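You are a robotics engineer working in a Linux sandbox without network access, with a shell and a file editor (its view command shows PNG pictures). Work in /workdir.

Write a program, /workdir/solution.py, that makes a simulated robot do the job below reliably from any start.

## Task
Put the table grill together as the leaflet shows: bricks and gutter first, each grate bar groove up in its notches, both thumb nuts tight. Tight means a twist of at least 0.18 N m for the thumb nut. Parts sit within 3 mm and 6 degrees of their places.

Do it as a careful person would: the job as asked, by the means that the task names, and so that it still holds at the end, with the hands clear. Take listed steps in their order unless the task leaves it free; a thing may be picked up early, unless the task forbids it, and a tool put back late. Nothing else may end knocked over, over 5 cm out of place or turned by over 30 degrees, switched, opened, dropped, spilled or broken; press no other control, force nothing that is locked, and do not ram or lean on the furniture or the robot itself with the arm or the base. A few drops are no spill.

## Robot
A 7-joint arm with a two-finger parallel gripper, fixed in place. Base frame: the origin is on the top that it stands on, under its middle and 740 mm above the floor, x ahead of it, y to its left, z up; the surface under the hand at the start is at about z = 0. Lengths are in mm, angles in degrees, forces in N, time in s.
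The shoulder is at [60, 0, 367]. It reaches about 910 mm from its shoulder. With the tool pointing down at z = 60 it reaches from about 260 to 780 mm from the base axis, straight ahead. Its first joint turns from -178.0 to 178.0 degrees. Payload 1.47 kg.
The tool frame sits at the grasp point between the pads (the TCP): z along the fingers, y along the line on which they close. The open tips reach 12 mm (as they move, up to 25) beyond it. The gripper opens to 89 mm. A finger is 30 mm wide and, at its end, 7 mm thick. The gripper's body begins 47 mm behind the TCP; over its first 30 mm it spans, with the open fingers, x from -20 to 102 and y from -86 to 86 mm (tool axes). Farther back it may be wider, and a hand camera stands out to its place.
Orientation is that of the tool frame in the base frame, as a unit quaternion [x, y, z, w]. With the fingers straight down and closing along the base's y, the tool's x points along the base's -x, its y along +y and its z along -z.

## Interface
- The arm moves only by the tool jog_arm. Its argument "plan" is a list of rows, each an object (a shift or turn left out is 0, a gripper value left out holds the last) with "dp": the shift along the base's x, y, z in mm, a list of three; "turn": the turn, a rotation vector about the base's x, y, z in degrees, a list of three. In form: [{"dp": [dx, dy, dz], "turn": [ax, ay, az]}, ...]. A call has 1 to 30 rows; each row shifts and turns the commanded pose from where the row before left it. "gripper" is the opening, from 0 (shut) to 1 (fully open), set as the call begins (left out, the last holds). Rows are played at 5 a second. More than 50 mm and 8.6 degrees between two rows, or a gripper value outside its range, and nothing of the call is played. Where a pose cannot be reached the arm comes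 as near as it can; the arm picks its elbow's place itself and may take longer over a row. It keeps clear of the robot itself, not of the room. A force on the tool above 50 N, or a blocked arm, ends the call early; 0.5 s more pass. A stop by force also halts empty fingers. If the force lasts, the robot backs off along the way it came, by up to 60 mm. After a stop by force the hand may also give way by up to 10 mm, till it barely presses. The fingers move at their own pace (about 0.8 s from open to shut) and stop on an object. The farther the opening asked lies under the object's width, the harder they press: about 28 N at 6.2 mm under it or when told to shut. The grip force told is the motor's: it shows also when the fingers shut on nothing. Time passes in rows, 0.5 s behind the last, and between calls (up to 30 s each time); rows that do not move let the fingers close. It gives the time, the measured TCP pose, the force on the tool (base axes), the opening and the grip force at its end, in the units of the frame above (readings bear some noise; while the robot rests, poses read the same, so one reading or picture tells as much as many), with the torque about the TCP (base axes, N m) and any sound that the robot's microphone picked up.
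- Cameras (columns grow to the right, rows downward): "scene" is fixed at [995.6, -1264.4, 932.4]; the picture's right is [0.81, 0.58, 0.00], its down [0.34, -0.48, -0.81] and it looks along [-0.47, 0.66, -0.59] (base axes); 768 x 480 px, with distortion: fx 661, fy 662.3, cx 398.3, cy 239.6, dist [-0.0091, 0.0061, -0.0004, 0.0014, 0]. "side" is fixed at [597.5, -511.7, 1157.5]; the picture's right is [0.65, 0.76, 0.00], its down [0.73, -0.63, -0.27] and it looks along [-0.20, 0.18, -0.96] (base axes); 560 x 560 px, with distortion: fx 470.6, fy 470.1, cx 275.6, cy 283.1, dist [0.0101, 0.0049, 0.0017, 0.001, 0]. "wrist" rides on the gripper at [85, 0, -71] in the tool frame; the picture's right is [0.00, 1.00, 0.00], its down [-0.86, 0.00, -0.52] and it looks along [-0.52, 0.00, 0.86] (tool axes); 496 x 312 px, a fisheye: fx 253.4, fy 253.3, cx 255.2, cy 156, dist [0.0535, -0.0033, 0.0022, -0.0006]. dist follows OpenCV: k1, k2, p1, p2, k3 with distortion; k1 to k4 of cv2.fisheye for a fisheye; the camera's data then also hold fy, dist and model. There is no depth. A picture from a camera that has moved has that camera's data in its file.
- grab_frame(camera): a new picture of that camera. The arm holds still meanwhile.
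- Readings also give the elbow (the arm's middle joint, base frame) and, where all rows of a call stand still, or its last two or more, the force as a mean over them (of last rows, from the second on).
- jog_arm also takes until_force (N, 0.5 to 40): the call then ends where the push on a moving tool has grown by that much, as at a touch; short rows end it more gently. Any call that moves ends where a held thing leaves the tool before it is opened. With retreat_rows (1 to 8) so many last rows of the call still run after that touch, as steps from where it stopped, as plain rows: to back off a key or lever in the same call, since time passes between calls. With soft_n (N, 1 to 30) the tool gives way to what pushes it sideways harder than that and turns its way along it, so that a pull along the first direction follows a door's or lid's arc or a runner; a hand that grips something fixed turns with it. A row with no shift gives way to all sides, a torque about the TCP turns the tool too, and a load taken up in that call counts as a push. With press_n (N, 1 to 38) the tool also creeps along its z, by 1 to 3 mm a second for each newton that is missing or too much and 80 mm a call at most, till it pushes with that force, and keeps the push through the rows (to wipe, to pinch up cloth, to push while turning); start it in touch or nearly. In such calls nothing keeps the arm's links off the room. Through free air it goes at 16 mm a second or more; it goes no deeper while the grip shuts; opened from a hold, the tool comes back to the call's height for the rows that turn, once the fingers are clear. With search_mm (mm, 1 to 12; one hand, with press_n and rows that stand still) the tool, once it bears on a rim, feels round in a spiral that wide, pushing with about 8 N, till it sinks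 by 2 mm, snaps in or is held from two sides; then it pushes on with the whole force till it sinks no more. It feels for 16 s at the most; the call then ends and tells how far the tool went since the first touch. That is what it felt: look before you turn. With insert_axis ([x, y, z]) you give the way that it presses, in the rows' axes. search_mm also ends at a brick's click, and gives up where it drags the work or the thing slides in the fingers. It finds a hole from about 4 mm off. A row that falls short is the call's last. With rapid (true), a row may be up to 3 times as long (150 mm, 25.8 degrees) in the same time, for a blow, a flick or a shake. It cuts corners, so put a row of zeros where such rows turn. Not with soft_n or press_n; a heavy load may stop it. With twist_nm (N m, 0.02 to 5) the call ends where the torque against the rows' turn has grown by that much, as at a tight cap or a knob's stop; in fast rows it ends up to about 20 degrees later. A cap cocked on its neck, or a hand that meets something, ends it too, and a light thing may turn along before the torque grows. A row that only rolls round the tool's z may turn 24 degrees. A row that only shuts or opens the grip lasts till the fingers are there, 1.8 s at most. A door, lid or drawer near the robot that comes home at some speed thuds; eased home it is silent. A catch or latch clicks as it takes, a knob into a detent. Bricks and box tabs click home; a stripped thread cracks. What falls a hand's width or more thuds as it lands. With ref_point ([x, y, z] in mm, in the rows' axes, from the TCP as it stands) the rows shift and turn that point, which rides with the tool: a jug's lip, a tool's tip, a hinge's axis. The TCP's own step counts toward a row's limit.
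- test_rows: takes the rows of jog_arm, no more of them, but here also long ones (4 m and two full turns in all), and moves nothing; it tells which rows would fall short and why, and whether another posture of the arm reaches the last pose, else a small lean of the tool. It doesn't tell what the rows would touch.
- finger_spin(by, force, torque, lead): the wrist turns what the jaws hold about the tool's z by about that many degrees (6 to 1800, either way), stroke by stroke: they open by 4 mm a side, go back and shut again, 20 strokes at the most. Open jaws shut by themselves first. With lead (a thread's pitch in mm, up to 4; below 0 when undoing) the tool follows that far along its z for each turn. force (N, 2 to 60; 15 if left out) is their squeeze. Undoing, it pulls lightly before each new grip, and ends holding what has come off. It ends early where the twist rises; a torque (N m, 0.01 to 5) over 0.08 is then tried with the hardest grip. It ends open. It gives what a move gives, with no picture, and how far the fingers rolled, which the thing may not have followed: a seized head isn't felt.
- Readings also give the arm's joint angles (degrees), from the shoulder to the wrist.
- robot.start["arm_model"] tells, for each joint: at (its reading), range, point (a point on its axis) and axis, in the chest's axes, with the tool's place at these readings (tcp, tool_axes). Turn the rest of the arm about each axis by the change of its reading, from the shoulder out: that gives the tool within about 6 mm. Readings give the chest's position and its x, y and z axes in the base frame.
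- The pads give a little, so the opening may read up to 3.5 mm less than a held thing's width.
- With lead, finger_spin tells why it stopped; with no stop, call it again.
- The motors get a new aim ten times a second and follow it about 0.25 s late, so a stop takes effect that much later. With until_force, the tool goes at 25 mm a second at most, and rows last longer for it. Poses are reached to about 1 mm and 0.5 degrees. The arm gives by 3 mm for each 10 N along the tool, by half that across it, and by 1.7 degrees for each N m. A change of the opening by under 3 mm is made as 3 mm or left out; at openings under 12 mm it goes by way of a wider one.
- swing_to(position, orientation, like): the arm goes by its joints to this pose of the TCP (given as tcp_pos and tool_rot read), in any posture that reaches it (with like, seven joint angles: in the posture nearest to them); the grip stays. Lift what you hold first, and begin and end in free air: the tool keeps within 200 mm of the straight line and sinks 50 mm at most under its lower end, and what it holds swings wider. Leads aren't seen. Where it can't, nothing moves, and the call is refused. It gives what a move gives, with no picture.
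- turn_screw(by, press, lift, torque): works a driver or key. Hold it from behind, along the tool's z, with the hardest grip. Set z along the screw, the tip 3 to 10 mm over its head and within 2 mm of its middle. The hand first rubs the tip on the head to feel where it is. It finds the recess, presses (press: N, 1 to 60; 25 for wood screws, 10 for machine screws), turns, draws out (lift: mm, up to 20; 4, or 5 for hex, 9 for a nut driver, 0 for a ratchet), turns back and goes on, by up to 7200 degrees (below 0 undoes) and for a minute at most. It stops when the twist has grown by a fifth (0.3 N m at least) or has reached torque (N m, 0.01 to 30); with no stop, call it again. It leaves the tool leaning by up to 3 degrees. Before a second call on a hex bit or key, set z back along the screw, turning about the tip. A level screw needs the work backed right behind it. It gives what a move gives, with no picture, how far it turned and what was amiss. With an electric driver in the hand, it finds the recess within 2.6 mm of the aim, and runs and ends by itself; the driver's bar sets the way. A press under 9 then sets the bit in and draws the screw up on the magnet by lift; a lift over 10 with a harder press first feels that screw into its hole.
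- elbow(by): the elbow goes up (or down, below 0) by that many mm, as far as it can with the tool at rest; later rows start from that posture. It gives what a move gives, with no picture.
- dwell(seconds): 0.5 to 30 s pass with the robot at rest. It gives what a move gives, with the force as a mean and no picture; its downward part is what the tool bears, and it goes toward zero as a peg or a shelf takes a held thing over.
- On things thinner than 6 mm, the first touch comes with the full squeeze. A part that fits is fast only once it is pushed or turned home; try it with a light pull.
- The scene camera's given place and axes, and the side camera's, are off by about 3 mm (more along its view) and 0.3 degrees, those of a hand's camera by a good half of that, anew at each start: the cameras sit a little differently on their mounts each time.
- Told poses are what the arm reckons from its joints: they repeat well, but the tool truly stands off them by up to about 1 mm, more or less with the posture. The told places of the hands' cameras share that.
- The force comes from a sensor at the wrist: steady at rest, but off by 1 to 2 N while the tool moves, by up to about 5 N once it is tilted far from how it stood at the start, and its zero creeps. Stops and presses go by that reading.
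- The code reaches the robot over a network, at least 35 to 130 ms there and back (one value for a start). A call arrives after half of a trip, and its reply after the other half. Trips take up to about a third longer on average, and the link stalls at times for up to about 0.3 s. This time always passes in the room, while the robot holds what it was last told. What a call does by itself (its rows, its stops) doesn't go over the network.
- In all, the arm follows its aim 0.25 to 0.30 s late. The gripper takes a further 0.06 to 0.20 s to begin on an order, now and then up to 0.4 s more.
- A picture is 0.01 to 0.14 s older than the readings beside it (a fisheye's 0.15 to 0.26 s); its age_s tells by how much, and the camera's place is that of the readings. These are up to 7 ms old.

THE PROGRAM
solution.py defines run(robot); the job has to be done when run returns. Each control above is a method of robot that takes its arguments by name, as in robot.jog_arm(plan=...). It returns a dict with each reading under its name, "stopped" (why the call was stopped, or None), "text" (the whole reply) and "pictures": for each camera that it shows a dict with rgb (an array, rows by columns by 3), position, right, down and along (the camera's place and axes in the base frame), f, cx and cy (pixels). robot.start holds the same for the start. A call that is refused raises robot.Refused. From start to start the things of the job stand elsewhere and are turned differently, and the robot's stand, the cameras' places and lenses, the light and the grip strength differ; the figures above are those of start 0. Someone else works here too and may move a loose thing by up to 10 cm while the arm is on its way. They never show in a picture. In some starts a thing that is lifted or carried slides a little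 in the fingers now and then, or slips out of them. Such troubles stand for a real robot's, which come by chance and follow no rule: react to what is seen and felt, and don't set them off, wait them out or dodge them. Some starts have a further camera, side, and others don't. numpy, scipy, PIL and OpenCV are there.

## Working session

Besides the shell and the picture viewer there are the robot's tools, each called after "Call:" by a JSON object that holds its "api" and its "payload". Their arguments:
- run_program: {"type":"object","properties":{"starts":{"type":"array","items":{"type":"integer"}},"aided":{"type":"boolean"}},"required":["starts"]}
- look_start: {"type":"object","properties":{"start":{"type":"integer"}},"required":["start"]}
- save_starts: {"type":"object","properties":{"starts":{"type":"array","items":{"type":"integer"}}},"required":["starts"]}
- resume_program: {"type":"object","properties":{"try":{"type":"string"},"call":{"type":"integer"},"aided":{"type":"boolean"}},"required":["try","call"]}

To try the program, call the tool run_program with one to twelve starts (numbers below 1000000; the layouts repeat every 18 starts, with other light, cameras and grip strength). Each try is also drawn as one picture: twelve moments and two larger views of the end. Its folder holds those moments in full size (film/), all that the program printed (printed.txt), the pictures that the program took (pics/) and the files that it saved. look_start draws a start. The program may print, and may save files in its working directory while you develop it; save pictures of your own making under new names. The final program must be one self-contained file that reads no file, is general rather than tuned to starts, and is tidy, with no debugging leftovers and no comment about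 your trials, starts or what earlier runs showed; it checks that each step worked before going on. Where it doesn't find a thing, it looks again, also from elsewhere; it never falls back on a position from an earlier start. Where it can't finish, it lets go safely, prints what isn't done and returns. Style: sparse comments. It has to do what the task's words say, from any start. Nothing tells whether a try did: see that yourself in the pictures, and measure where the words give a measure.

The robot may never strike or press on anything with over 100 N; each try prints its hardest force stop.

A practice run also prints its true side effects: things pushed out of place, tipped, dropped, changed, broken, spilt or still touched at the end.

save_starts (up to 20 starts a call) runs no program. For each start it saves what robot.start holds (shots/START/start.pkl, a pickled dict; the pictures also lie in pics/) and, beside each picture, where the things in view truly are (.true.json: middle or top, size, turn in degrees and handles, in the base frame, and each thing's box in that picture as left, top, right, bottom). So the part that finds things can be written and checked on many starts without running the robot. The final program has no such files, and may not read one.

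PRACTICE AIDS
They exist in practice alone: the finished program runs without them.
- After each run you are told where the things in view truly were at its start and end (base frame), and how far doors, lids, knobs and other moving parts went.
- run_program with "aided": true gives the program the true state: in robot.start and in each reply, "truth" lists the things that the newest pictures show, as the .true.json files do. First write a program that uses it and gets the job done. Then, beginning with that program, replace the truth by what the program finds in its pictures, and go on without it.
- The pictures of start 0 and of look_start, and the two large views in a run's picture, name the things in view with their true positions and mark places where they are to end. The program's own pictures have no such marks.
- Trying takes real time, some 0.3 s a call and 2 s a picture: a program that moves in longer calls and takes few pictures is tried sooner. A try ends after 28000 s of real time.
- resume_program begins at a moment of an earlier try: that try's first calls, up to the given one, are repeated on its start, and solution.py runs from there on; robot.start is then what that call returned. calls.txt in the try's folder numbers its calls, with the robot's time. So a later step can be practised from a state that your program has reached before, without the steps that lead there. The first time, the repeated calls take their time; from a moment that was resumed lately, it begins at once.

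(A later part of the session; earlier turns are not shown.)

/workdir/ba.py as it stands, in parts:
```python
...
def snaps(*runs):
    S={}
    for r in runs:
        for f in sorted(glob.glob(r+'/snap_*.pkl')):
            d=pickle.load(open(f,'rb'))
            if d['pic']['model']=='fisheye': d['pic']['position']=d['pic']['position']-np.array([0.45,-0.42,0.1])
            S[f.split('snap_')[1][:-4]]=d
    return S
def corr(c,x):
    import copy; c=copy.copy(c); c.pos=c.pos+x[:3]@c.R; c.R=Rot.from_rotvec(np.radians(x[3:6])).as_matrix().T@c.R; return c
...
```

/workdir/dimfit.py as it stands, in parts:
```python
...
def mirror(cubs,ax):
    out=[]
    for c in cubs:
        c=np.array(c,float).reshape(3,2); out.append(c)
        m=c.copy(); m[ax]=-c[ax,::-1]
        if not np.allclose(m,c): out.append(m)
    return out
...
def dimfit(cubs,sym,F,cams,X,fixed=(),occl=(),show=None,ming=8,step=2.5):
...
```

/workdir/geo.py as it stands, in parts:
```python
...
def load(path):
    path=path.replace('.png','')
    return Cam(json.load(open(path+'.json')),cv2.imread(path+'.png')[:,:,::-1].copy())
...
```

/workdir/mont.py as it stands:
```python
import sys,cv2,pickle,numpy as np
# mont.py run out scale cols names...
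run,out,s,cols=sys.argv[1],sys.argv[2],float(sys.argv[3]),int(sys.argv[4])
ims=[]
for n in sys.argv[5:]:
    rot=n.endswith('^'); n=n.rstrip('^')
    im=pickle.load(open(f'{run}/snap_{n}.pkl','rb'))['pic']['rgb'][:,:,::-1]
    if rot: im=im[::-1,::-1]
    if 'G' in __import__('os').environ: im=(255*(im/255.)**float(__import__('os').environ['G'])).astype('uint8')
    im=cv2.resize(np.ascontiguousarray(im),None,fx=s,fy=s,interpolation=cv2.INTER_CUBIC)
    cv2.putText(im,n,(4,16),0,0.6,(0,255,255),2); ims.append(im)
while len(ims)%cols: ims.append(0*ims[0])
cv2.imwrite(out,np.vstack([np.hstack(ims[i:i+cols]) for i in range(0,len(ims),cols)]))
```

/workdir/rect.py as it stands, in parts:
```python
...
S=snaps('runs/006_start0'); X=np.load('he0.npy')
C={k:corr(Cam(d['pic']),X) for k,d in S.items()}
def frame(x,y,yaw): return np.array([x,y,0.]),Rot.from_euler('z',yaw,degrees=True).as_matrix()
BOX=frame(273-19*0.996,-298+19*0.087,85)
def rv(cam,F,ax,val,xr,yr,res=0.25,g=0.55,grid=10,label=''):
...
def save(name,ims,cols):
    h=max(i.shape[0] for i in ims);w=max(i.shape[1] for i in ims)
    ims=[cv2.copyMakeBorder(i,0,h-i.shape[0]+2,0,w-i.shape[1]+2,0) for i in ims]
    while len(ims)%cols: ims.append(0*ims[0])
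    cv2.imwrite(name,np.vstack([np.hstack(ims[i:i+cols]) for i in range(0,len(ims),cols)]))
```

```bash
cd /workdir && python3 - <<'E'
import json
for t in json.load(open('/workdir/shots/0/pics/000_scene.true.json'))['things']: print(t)
E
cat > t.py <<'E'
from rect import *
S3=snaps('runs/003_start0','runs/002_start0'); C3={k:corr(Cam(d['pic']),X) for k,d in S3.items()}
for k in C3: print(k,C3[k].pos,C3[k].R[2])
E
python3 t.py; G=0.7 python3 mont.py runs/003_start0 v/a.png 1.33 3 r0 r1 r2 r3 r4 r5 r6 han0 nut0 nut1 bar4 bar5
```

```text
{'name': 'grill firebox', 'centre': [273.0, -298.0, 58.0], 'size': [356.0, 226.0, 116.0], 'yaw': 85.0, 'tilt': 0, 'foot_top_z': [0.0, 116.0], 'box': [312, 183, 465, 293]}
{'name': 'firebrick', 'centre': [457.0, -461.0, 11.0], 'size': [74.0, 54.0, 22.0], 'yaw': -177.0, 'tilt': 0, 'foot_top_z': [0.0, 22.0], 'box': [396, 308, 440, 344]}
{'name': 'firebrick', 'centre': [488.0, -374.0, 11.0], 'size': [74.0, 54.0, 22.0], 'yaw': 174.0, 'tilt': 0, 'foot_top_z': [0.0, 22.0], 'box': [432, 290, 477, 326]}
{'name': 'firebrick', 'centre': [483.0, -288.0, 11.0], 'size': [74.0, 54.0, 22.0], 'yaw': -179.0, 'tilt': 0, 'foot_top_z': [0.0, 22.0], 'box': [452, 269, 494, 302]}
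{'name': 'fat gutter', 'centre': [235.0, 107.0, 11.0], 'size': [240.0, 26.0, 22.0], 'yaw': -177.0, 'tilt': 0, 'foot_top_z': [0.0, 22.0], 'box': [429, 158, 448, 175]}
{'name': 'notched rail', 'centre': [314.0, -58.0, 20.0], 'size': [270.0, 6.0, 29.0], 'yaw': 176.0, 'tilt': 0, 'foot_top_z': [6.0, 35.0], 'box': [419, 186, 509, 232]}
{'name': 'notched rail', 'centre': [317.0, -13.0, 20.0], 'size': [270.0, 6.0, 29.0], 'yaw': 176.0, 'tilt': 0, 'foot_top_z': [6.0, 35.0], 'box': [429, 179, 519, 224]}
{'name': 'wind shield', 'centre': [320.0, 32.0, 50.0], 'size': [220.0, 8.0, 88.0], 'yaw': 176.0, 'tilt': 1, 'foot_top_z': [6.0, 94.0], 'box': [447, 155, 522, 213]}
{'name': 'grate bar', 'centre': [483.0, -606.0, 18.0], 'size': [16.0, 190.0, 21.0], 'yaw': -175.0, 'tilt': 0, 'foot_top_z': [7.0, 28.0], 'box': [354, 337, 414, 412]}
{'name': 'grate bar', 'centre': [447.0, -610.0, 18.0], 'size': [16.0, 190.0, 21.0], 'yaw': -175.0, 'tilt': 0, 'foot_top_z': [7.0, 28.0], 'box': [336, 330, 398, 404]}
{'name': 'grate bar', 'centre': [412.0, -613.0, 18.0], 'size': [16.0, 190.0, 21.0], 'yaw': -175.0, 'tilt': 0, 'foot_top_z': [7.0, 28.0], 'box': [320, 323, 383, 396]}
{'name': 'grate bar', 'centre': [376.0, -616.0, 18.0], 'size': [16.0, 190.0, 21.0], 'yaw': -175.0, 'tilt': 0, 'foot_top_z': [7.0, 28.0], 'box': [304, 317, 368, 388]}
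{'name': 'grate bar', 'centre': [340.0, -620.0, 18.0], 'size': [16.0, 190.0, 21.0], 'yaw': -175.0, 'tilt': 0, 'foot_top_z': [7.0, 28.0], 'box': [288, 311, 353, 380]}
{'name': 'grate bar', 'centre': [304.0, -623.0, 18.0], 'size': [16.0, 190.0, 21.0], 'yaw': -175.0, 'tilt': 0, 'foot_top_z': [7.0, 28.0], 'box': [273, 305, 339, 374]}
{'name': 'grate bar', 'centre': [268.0, -626.0, 18.0], 'size': [16.0, 190.0, 21.0], 'yaw': -175.0, 'tilt': 0, 'foot_top_z': [7.0, 28.0], 'box': [258, 299, 324, 366]}
{'name': 'grate bar', 'centre': [232.0, -630.0, 18.0], 'size': [16.0, 190.0, 21.0], 'yaw': -175.0, 'tilt': 0, 'foot_top_z': [7.0, 28.0], 'box': [243, 294, 310, 359]}
b0 [  86.197 -372.542  218.471] [ 0.516 -0.044 -0.855]
b1 [  38.671 -368.026  208.729] [ 0.686 -0.058 -0.725]
b2 [  63.189 -309.635  255.888] [ 0.592 -0.048 -0.805]
b3 [ 189.001 -403.043  242.876] [ 0.513 -0.041 -0.857]
bar0 [ 381.643 -690.8    283.398] [-0.022  0.665 -0.747]
bar1 [ 379.65  -700.177  269.448] [-0.024  0.646 -0.763]
bar2 [ 371.881 -630.768  191.421] [-0.01   0.061 -0.998]
bar3 [ 551.579 -561.964  231.411] [-0.692 -0.062 -0.719]
bar4 [ 551.977 -562.76   231.014] [-0.69  -0.064 -0.721]
bar5 [ 461.118 -608.247  192.432] [-0.053 -0.006 -0.999]
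brick [ 493.168 -374.26   222.026] [-0.06   0.002 -0.998]
e0 [ 226.679 -605.388  191.236] [ 0.071  0.828 -0.556]
e1 [ 238.983 -456.119  250.926] [ 0.003  0.058 -0.998]
e2 [ 185.007 -507.444  228.955] [ 0.044  0.523 -0.851]
e3 [ 302.3   -526.137  223.666] [ 0.049  0.518 -0.854]
e4 [ 262.984 -311.529  271.32 ] [ 0.003  0.063 -0.998]
e5 [ 256.808 -255.429  247.278] [ 0.046  0.513 -0.857]
f0 [ 386.865 -418.509  218.976] [-0.366  0.033 -0.93 ]
f1 [ 398.949 -308.4    229.492] [-0.358  0.032 -0.933]
f2 [ 405.65  -198.398  219.591] [-0.358  0.031 -0.933]
f3 [ 263.883 -186.346  262.429] [-0.055  0.    -0.999]
f4 [ 253.79  -296.549  260.726] [-0.06   0.007 -0.998]
f5 [ 245.391 -405.859  261.826] [-0.059  0.009 -0.998]
f6 [ 182.481 -399.65   241.531] [-0.053 -0.    -0.999]
f7 [ 201.185 -201.343  242.328] [-0.056  0.    -0.998]
f8 [ 580.677 -325.242  175.643] [-0.872  0.07  -0.485]
han0 [519.454 -95.653 172.132] [-0.052 -0.003 -0.999]
nut0 [ 479.86  -170.254  162.129] [-0.056  0.001 -0.998]
nut1 [ 633.236 -148.94   104.738] [-0.831 -0.003 -0.557]
r0 [616.059 -23.12  150.711] [-0.835  0.062 -0.547]
r1 [427.843  44.339 283.694] [-0.356  0.02  -0.934]
r2 [451.004  92.02  217.364] [-0.519  0.032 -0.854]
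r3 [337.73  178.102 281.935] [-0.031 -0.614 -0.789]
r4 [322.703  24.123 296.151] [-0.008 -0.196 -0.981]
r5 [ 304.734 -225.093  179.624] [ 0.048  0.722 -0.691]
r6 [ 388.512 -208.847  139.637] [ 0.057  0.776 -0.628]
bars [ 417.136 -620.251  296.551] [-0.197  0.001 -0.98 ]
box0 [ 293.498 -300.547  390.921] [-0.063  0.003 -0.998]
box1 [ 409.098 -310.217  283.279] [-0.513  0.042 -0.858]
box2 [ 259.899 -454.732  318.174] [ 0.048  0.515 -0.856]
box3 [ 254.524 -548.535  244.165] [ 0.04   0.519 -0.854]
box4 [ 283.769 -163.726  281.023] [ 0.009  0.062 -0.998]
box5 [ 474.608 -307.299  191.161] [-0.521  0.038 -0.853]
leaf [ 303.027 -436.694  294.988] [-0.863 -0.06  -0.502]
leaf0 [ 153.41  -560.597  289.338] [-0.829 -0.056 -0.557]
leaf1 [ 145.11  -439.588  289.726] [-0.831 -0.06  -0.553]
leaf2 [ 138.109 -329.384  289.125] [-0.831 -0.063 -0.553]
leaf3 [ 178.509 -329.695  216.142] [-0.828 -0.057 -0.558]
leaf4 [ 186.411 -440.093  215.728] [-0.831 -0.059 -0.554]
leaf5 [ 193.912 -560.999  215.73 ] [-0.83  -0.056 -0.554]
leaf6 [ 230.141 -528.199  235.022] [-0.654 -0.05  -0.755]
leaf7 [ 217.046 -338.703  234.113] [-0.658 -0.046 -0.751]
nuts [ 526.728 -118.443  236.656] [-0.194 -0.001 -0.981]
rack0 [375.347 -14.575 325.261] [-0.19   0.017 -0.982]
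rack1 [ 316.483 -163.024  228.251] [-0.004  0.526 -0.85 ]
```

View /workdir/v/a.png

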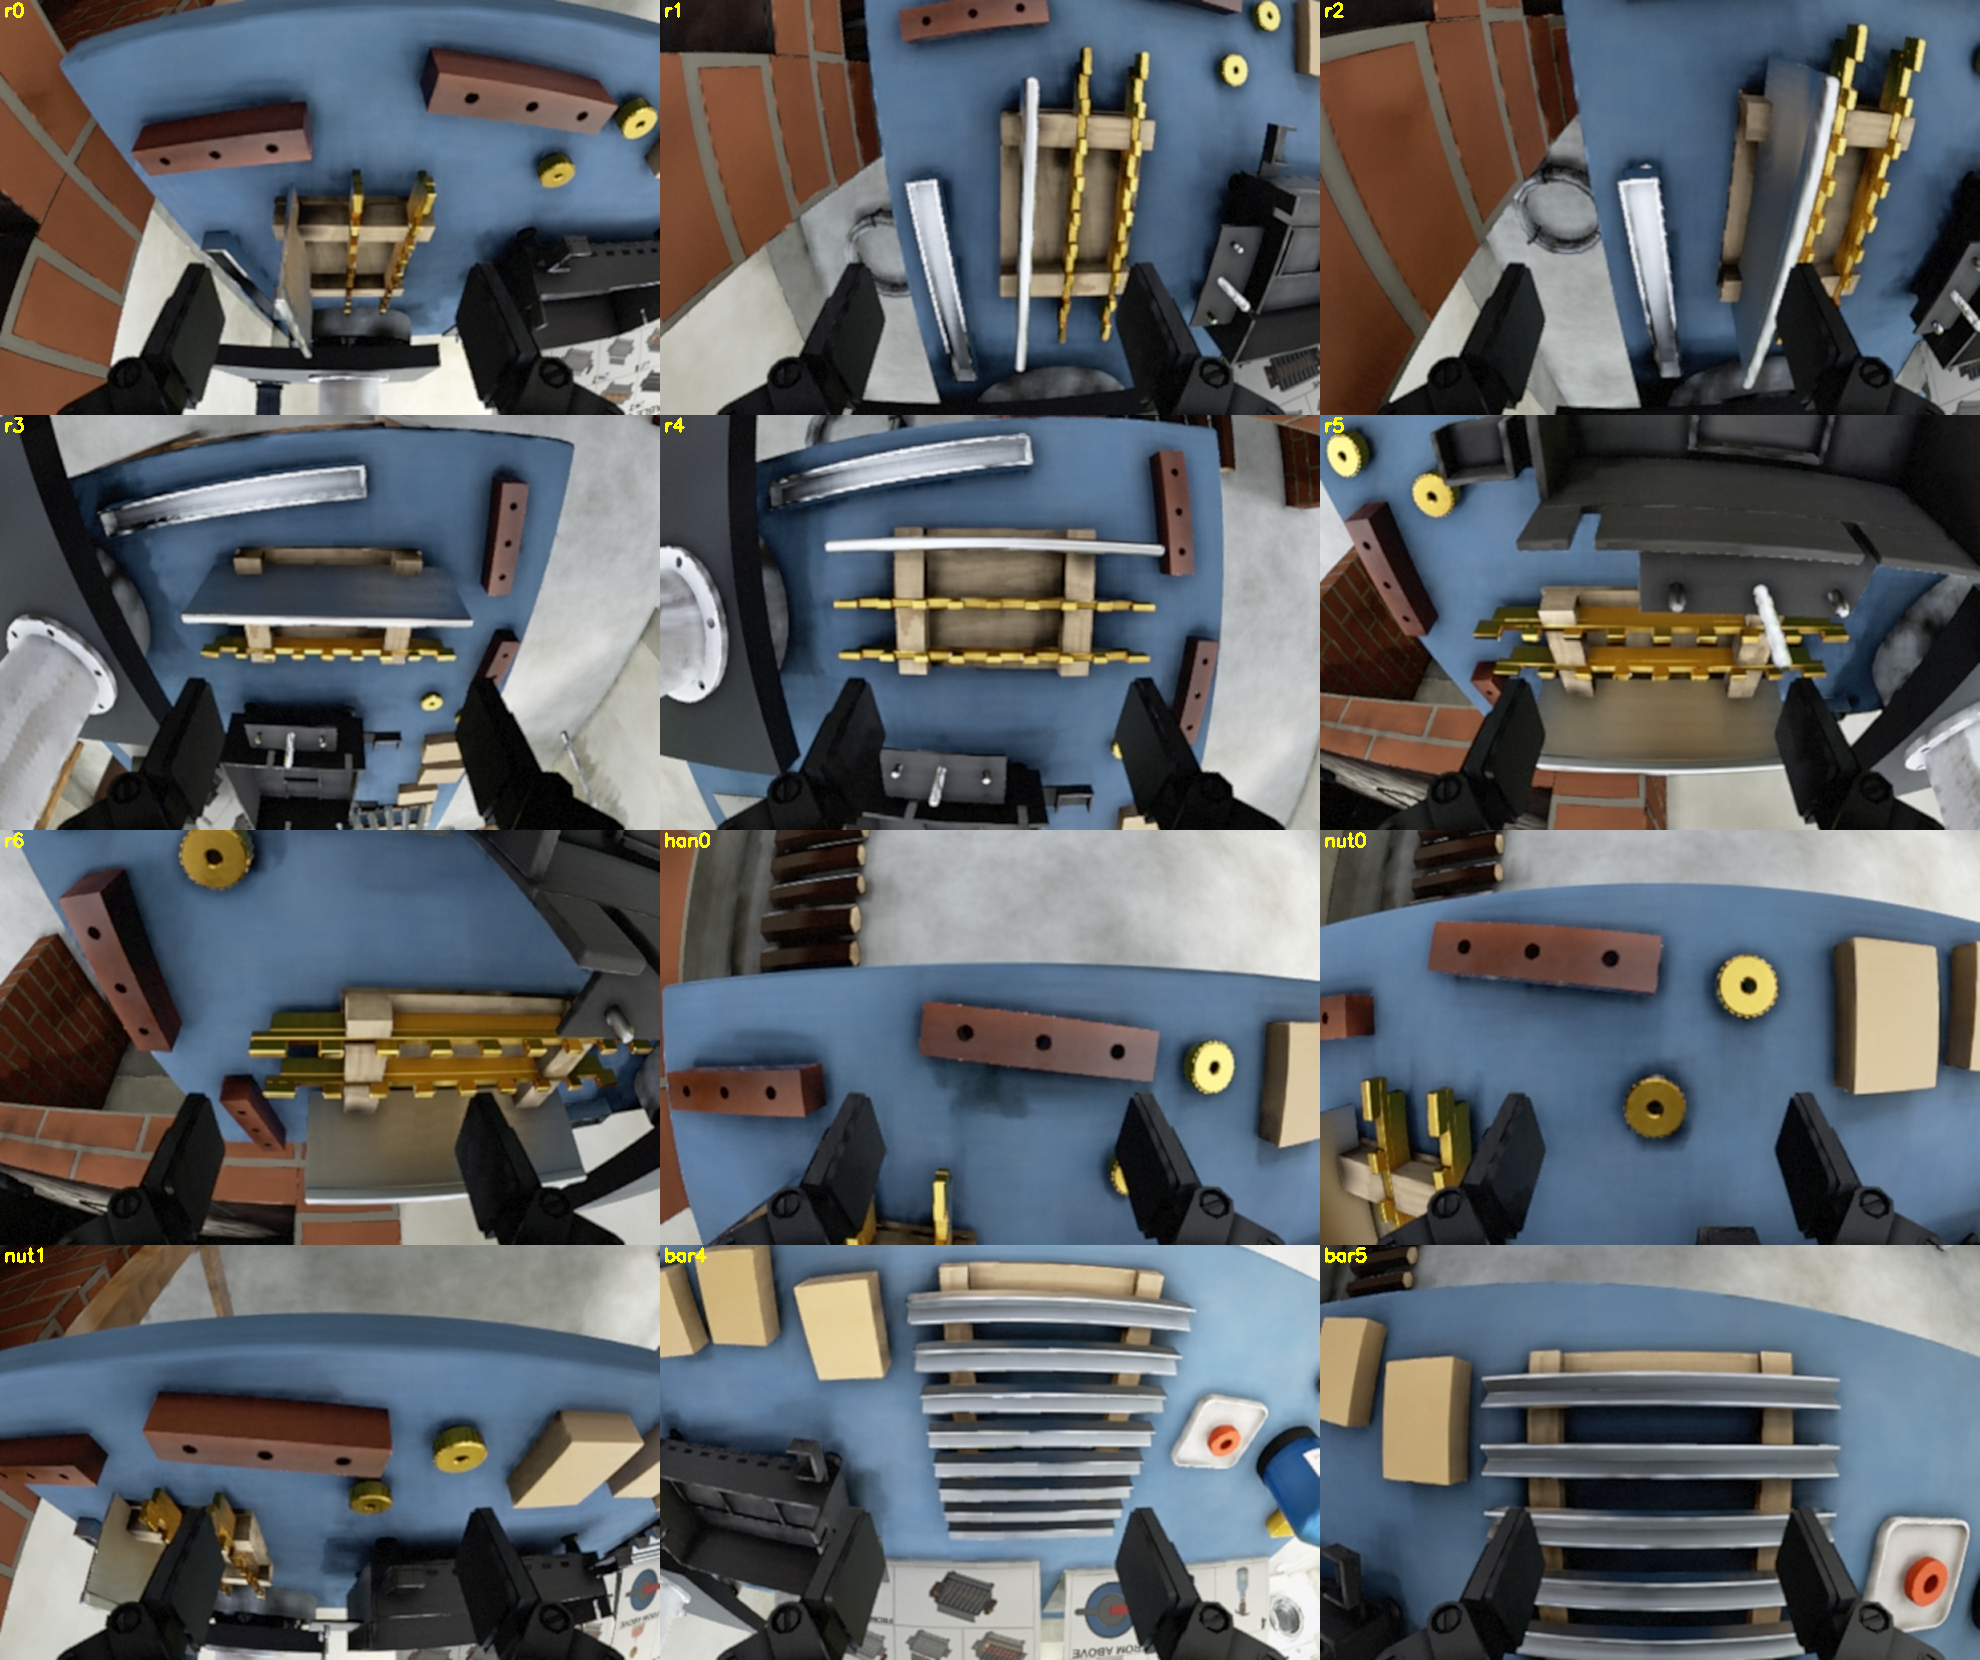

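```bash
cd /workdir && cat > t.py <<'E'
from rect import *
S3=snaps('runs/003_start0','runs/002_start0'); C3={k:corr(Cam(d['pic']),X) for k,d in S3.items()}
F=frame(314,-58,-4)
ims=[rv(C['r6'],F,'v',-3,(-30,150),(-5,45),0.12,0.8,5,'r6'),rv(C3['r6'],F,'v',-3,(-30,150),(-5,45),0.12,0.8,5,'r6b'),rv(C3['r5'],F,'v',-3,(-30,150),(-5,45),0.12,0.8,5,'r5'),rv(C['r7'],F,'z',35,(-30,150),(-15,15),0.12,0.8,5,'r7')]
save('v/a.png',ims,1)
E
python3 t.py
```

```text
(no output)
```

View /workdir/v/a.png

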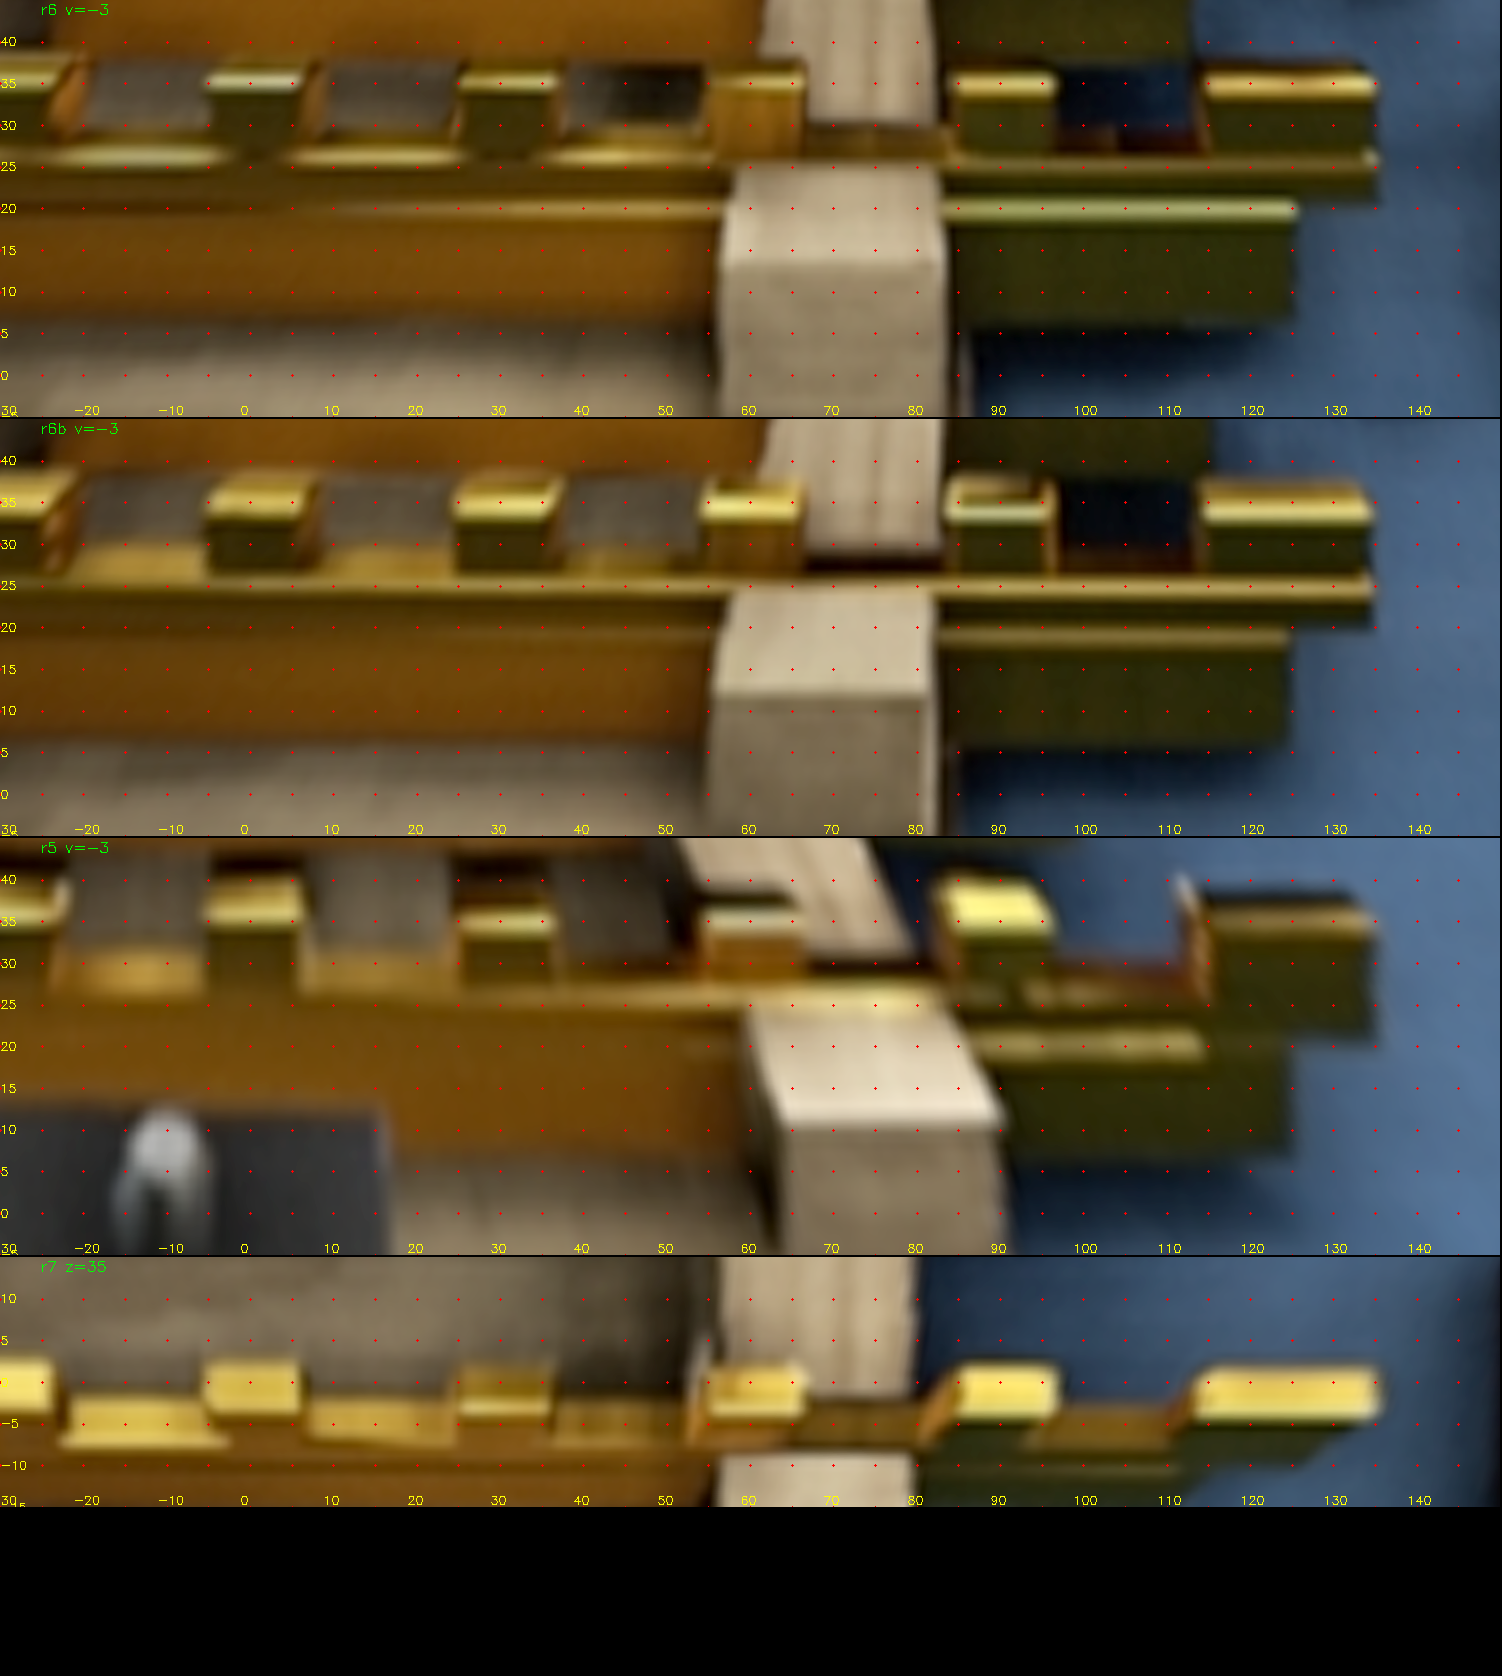

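```bash
cd /workdir && cat > t.py <<'E'
from rect import *
x,cs=pickle.load(open('boxfit.pkl','rb'))
o,R=BOX; F=(o+R@[0,1,0]+x[:3],Rot.from_rotvec(np.radians(x[3:6])).as_matrix()@R); print(F, np.degrees(np.arctan2(F[1][1,0],F[1][0,0])))
pickle.dump(F,open('boxF.pkl','wb'))
ims=[rv(cs['e0'],F,'u',-130,(-100,100),(60,125),0.13,0.55,5,'e0'),rv(cs['e5'],F,'u',126,(-100,100),(60,125),0.13,0.55,5,'e5'),
rv(cs['e0'],F,'u',-164.5,(-100,100),(65,125),0.13,0.55,5,'e0')]
save('v/a.png',ims,1)
ims=[rv(cs[k],F,'z',z,(-185,-120),(-55,55),0.15,0.55,5,k) for k,z in (('e1',76),('e1',88),('e1',116),('f5',116),('e0',116),('b1',116),('e0',88),('b1',88))]
save('v/b.png',ims,4)
E
python3 t.py
```

```text
(array([ 253.207, -296.572,    0.058]), array([[ 0.097, -0.995,  0.001],
       [ 0.995,  0.097, -0.001],
       [ 0.001,  0.001,  1.   ]])) 84.45896886359665
```

View /workdir/v/a.png

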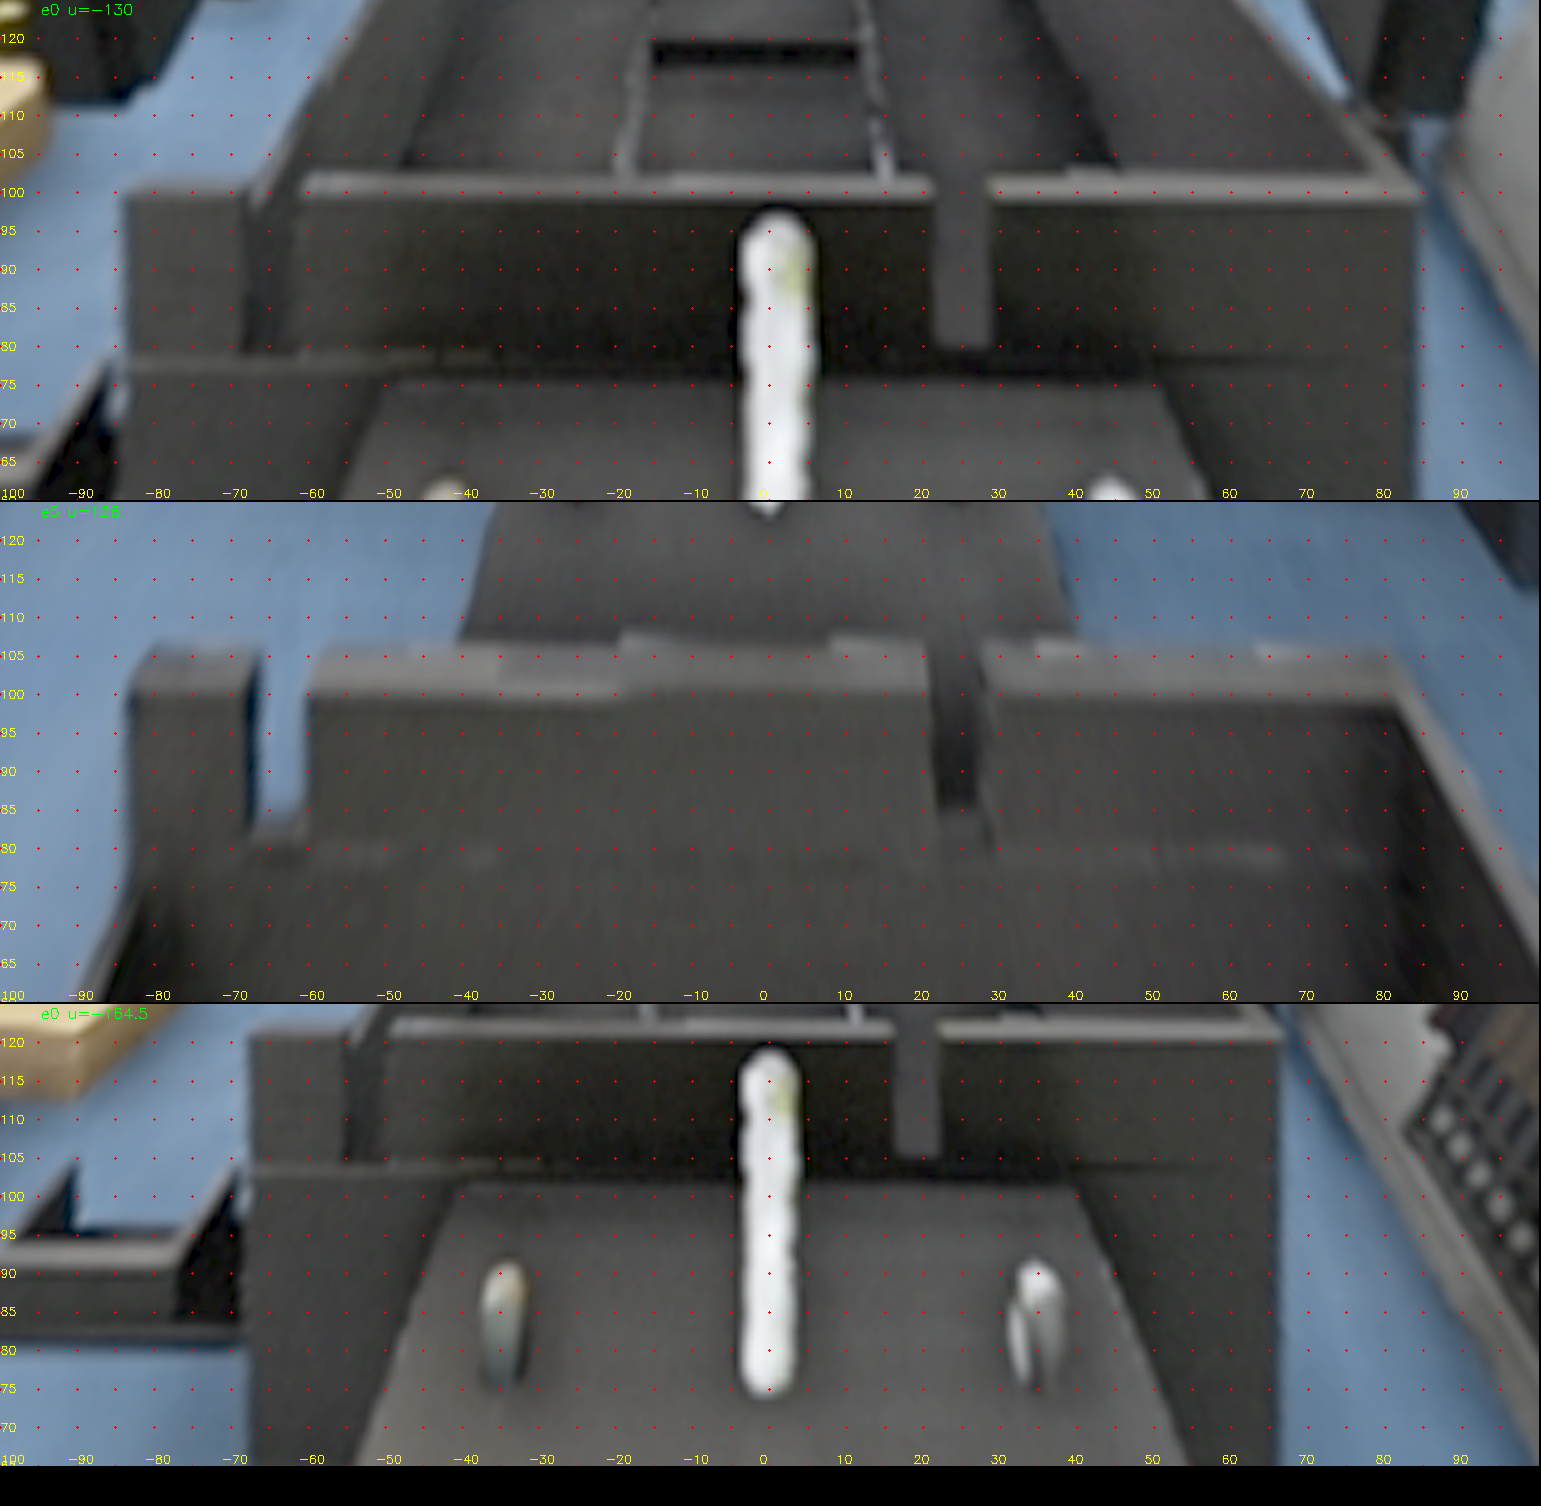

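View /workdir/v/b.png

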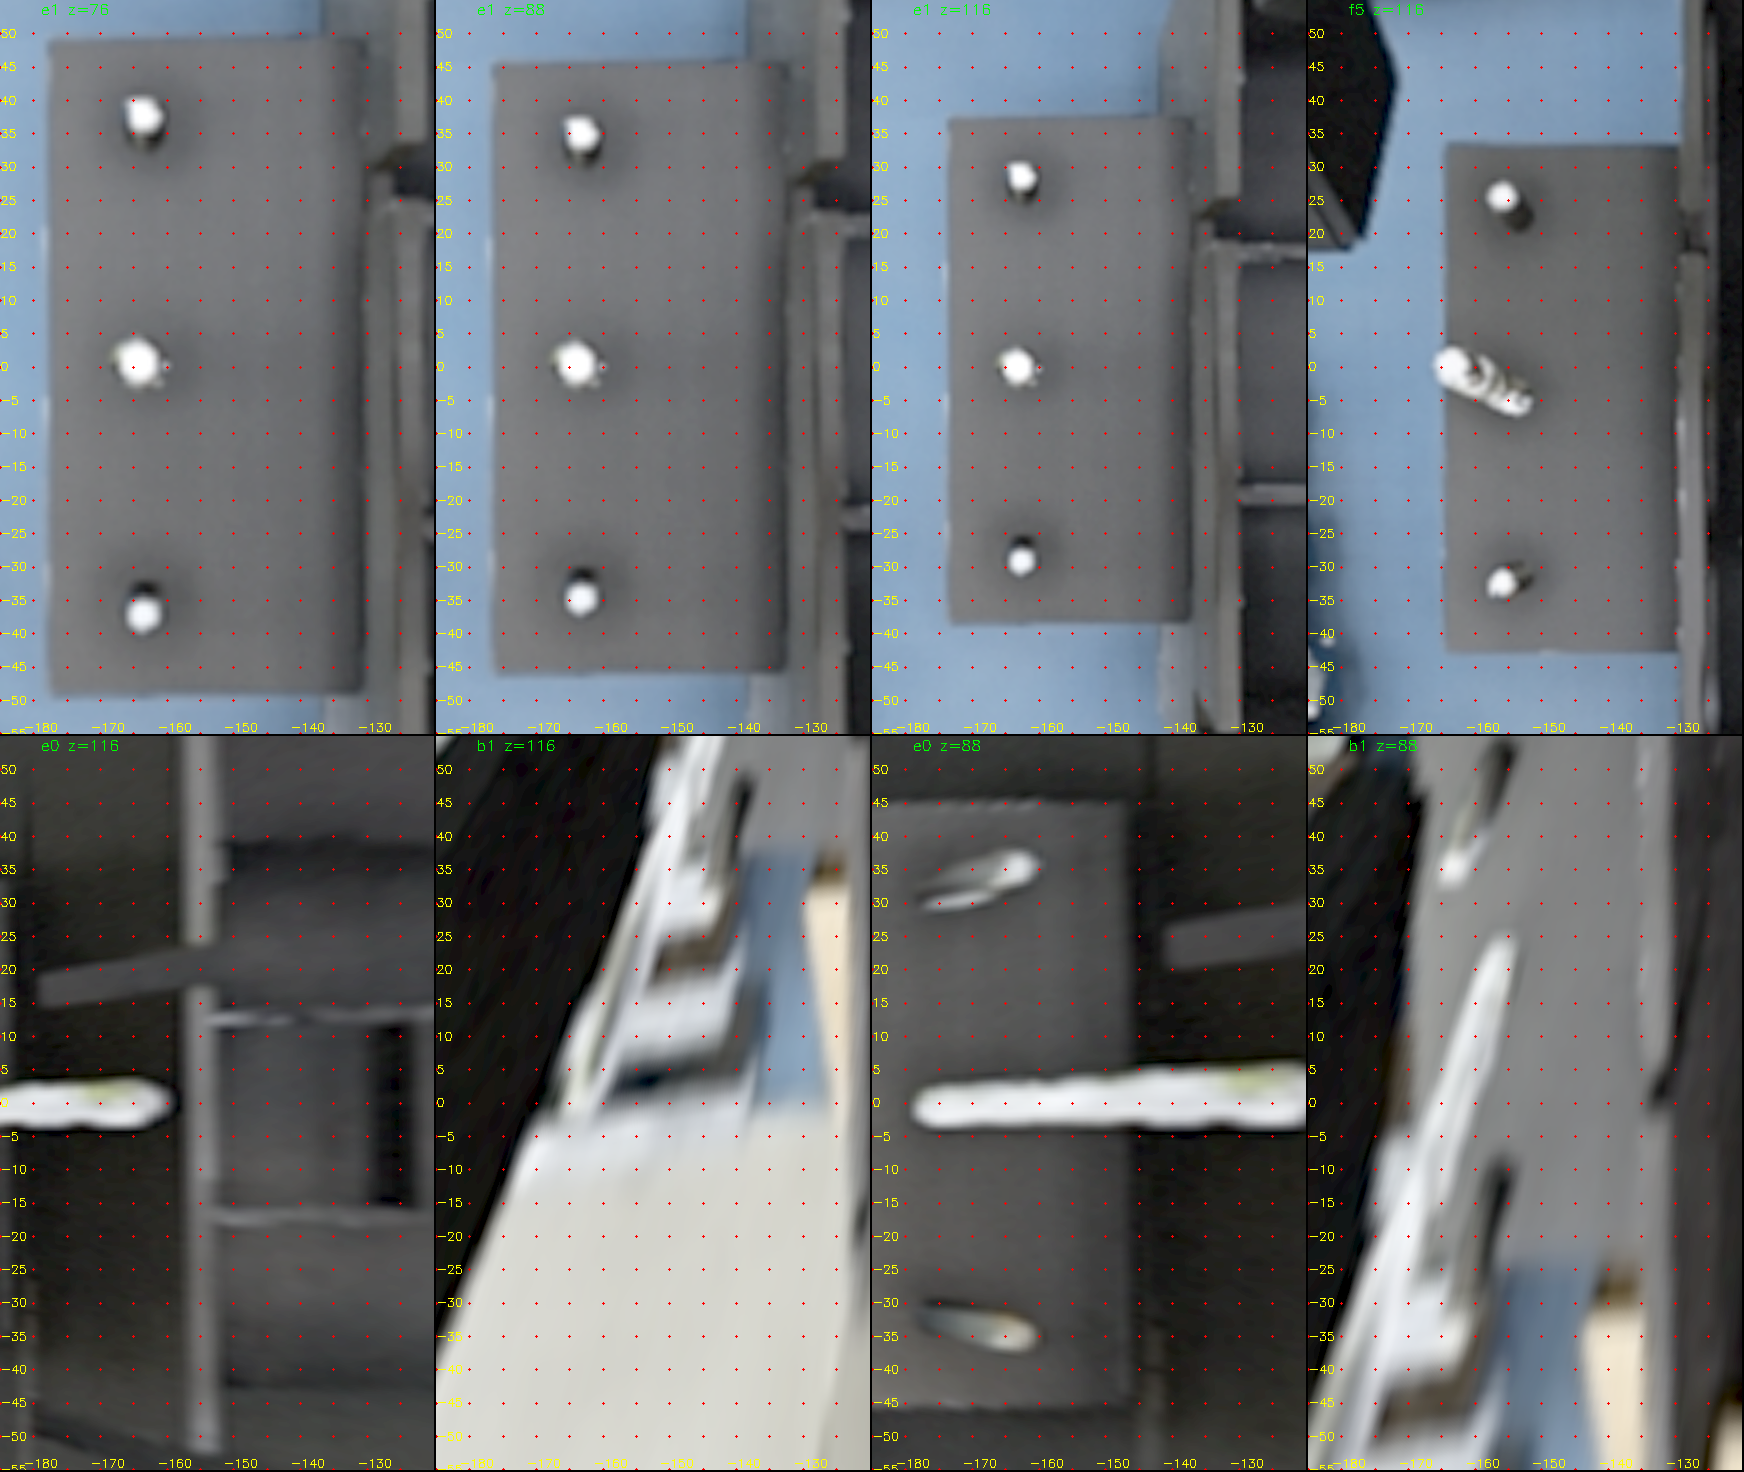

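```bash
cd /workdir && cat > t.py <<'E'
from dimfit import *
from rect import S,X,frame,rv,save,C
S3=snaps('runs/003_start0','runs/002_start0'); A={**{k:Cam(d['pic']) for k,d in S.items()},**{k+'_':Cam(d['pic']) for k,d in S3.items()}}
C={k:corr(c,X) for k,c in A.items()}
o=lambda k,x,y:(C[k],np.array([(x%992-.5)/2,(y%624-.5)/2]))
P=[]
for a,b,c in (((654,118),(1217,329),(1367,964)),((797,134),(1178,270),(1484,976)),((907,154),(1131,194),(1601,987))):
    p,e=tri([o('r0',*a),o('r6',*b),o('han0',*c)]);print(p,e);P.append(p)
d=P[0]-P[2];print(np.linalg.norm(d));F=frame(*P[1][:2],np.degrees(np.arctan2(d[1],d[0])))
x,cs=dimfit(mirror([(-52,52,-12,12,0,22)],0),[0,1],F,[A[k] for k in('r0','r6','r7','han0','nut0','nut1','r0_','r6_','han0_','nut0_','nut1_','nuts_')],X,show=[0,1,3,4],fixed=[(2,0)])
ims=[rv(cs[i],F,'z',22,(-60,60),(-20,20),0.1,0.7,5) for i in (3,8,0)]
p,e=tri([o('r7',210,692),o('nut0',0,0)][:1]+[o('r6',1247,2)]);print(p,e)
save('v/b.png',ims+[rv(C[k],frame(466,-168,0),'z',z,(-30,30),(-20,20),0.1,0.7,5,k) for k,z in(('nut0',10),('nut0_',10),('nut1',10),('r0',10),('r7',10))],2)
E
python3 t.py
```

```text
[502.996 -55.229  24.123] [array([ 0.4, -0.4]), array([0., 0.]), array([-0.3,  0.3])]
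[499.536 -90.271  24.006] [array([ 0.5, -0.1]), array([ 0.1, -0.1]), array([-0.3,  0.1])]
[ 496.091 -124.999   24.298] [array([0.5, 0. ]), array([ 0.3, -0.1]), array([-0.2, -0. ])]
70.11130056771438
median 0.2154422441329184 pose [-0.107 -0.869  0.001  0.005 -0.017  0.246] he [-0.823 -1.256 -2.414 -0.068  0.191  0.012] bias -0.0588692811840532 view sd [0.211 0.387 0.216 0.016 0.012 0.012]
u 52->53.99(0.14,121)
v 12->12.09(0.05,533)
z 0->-0.00(0.01,151)  22->23.22(0.15,377)
[ 438.671 -168.07    18.203] [array([-0.2,  0.1]), array([ 0.4, -0.2])]
```

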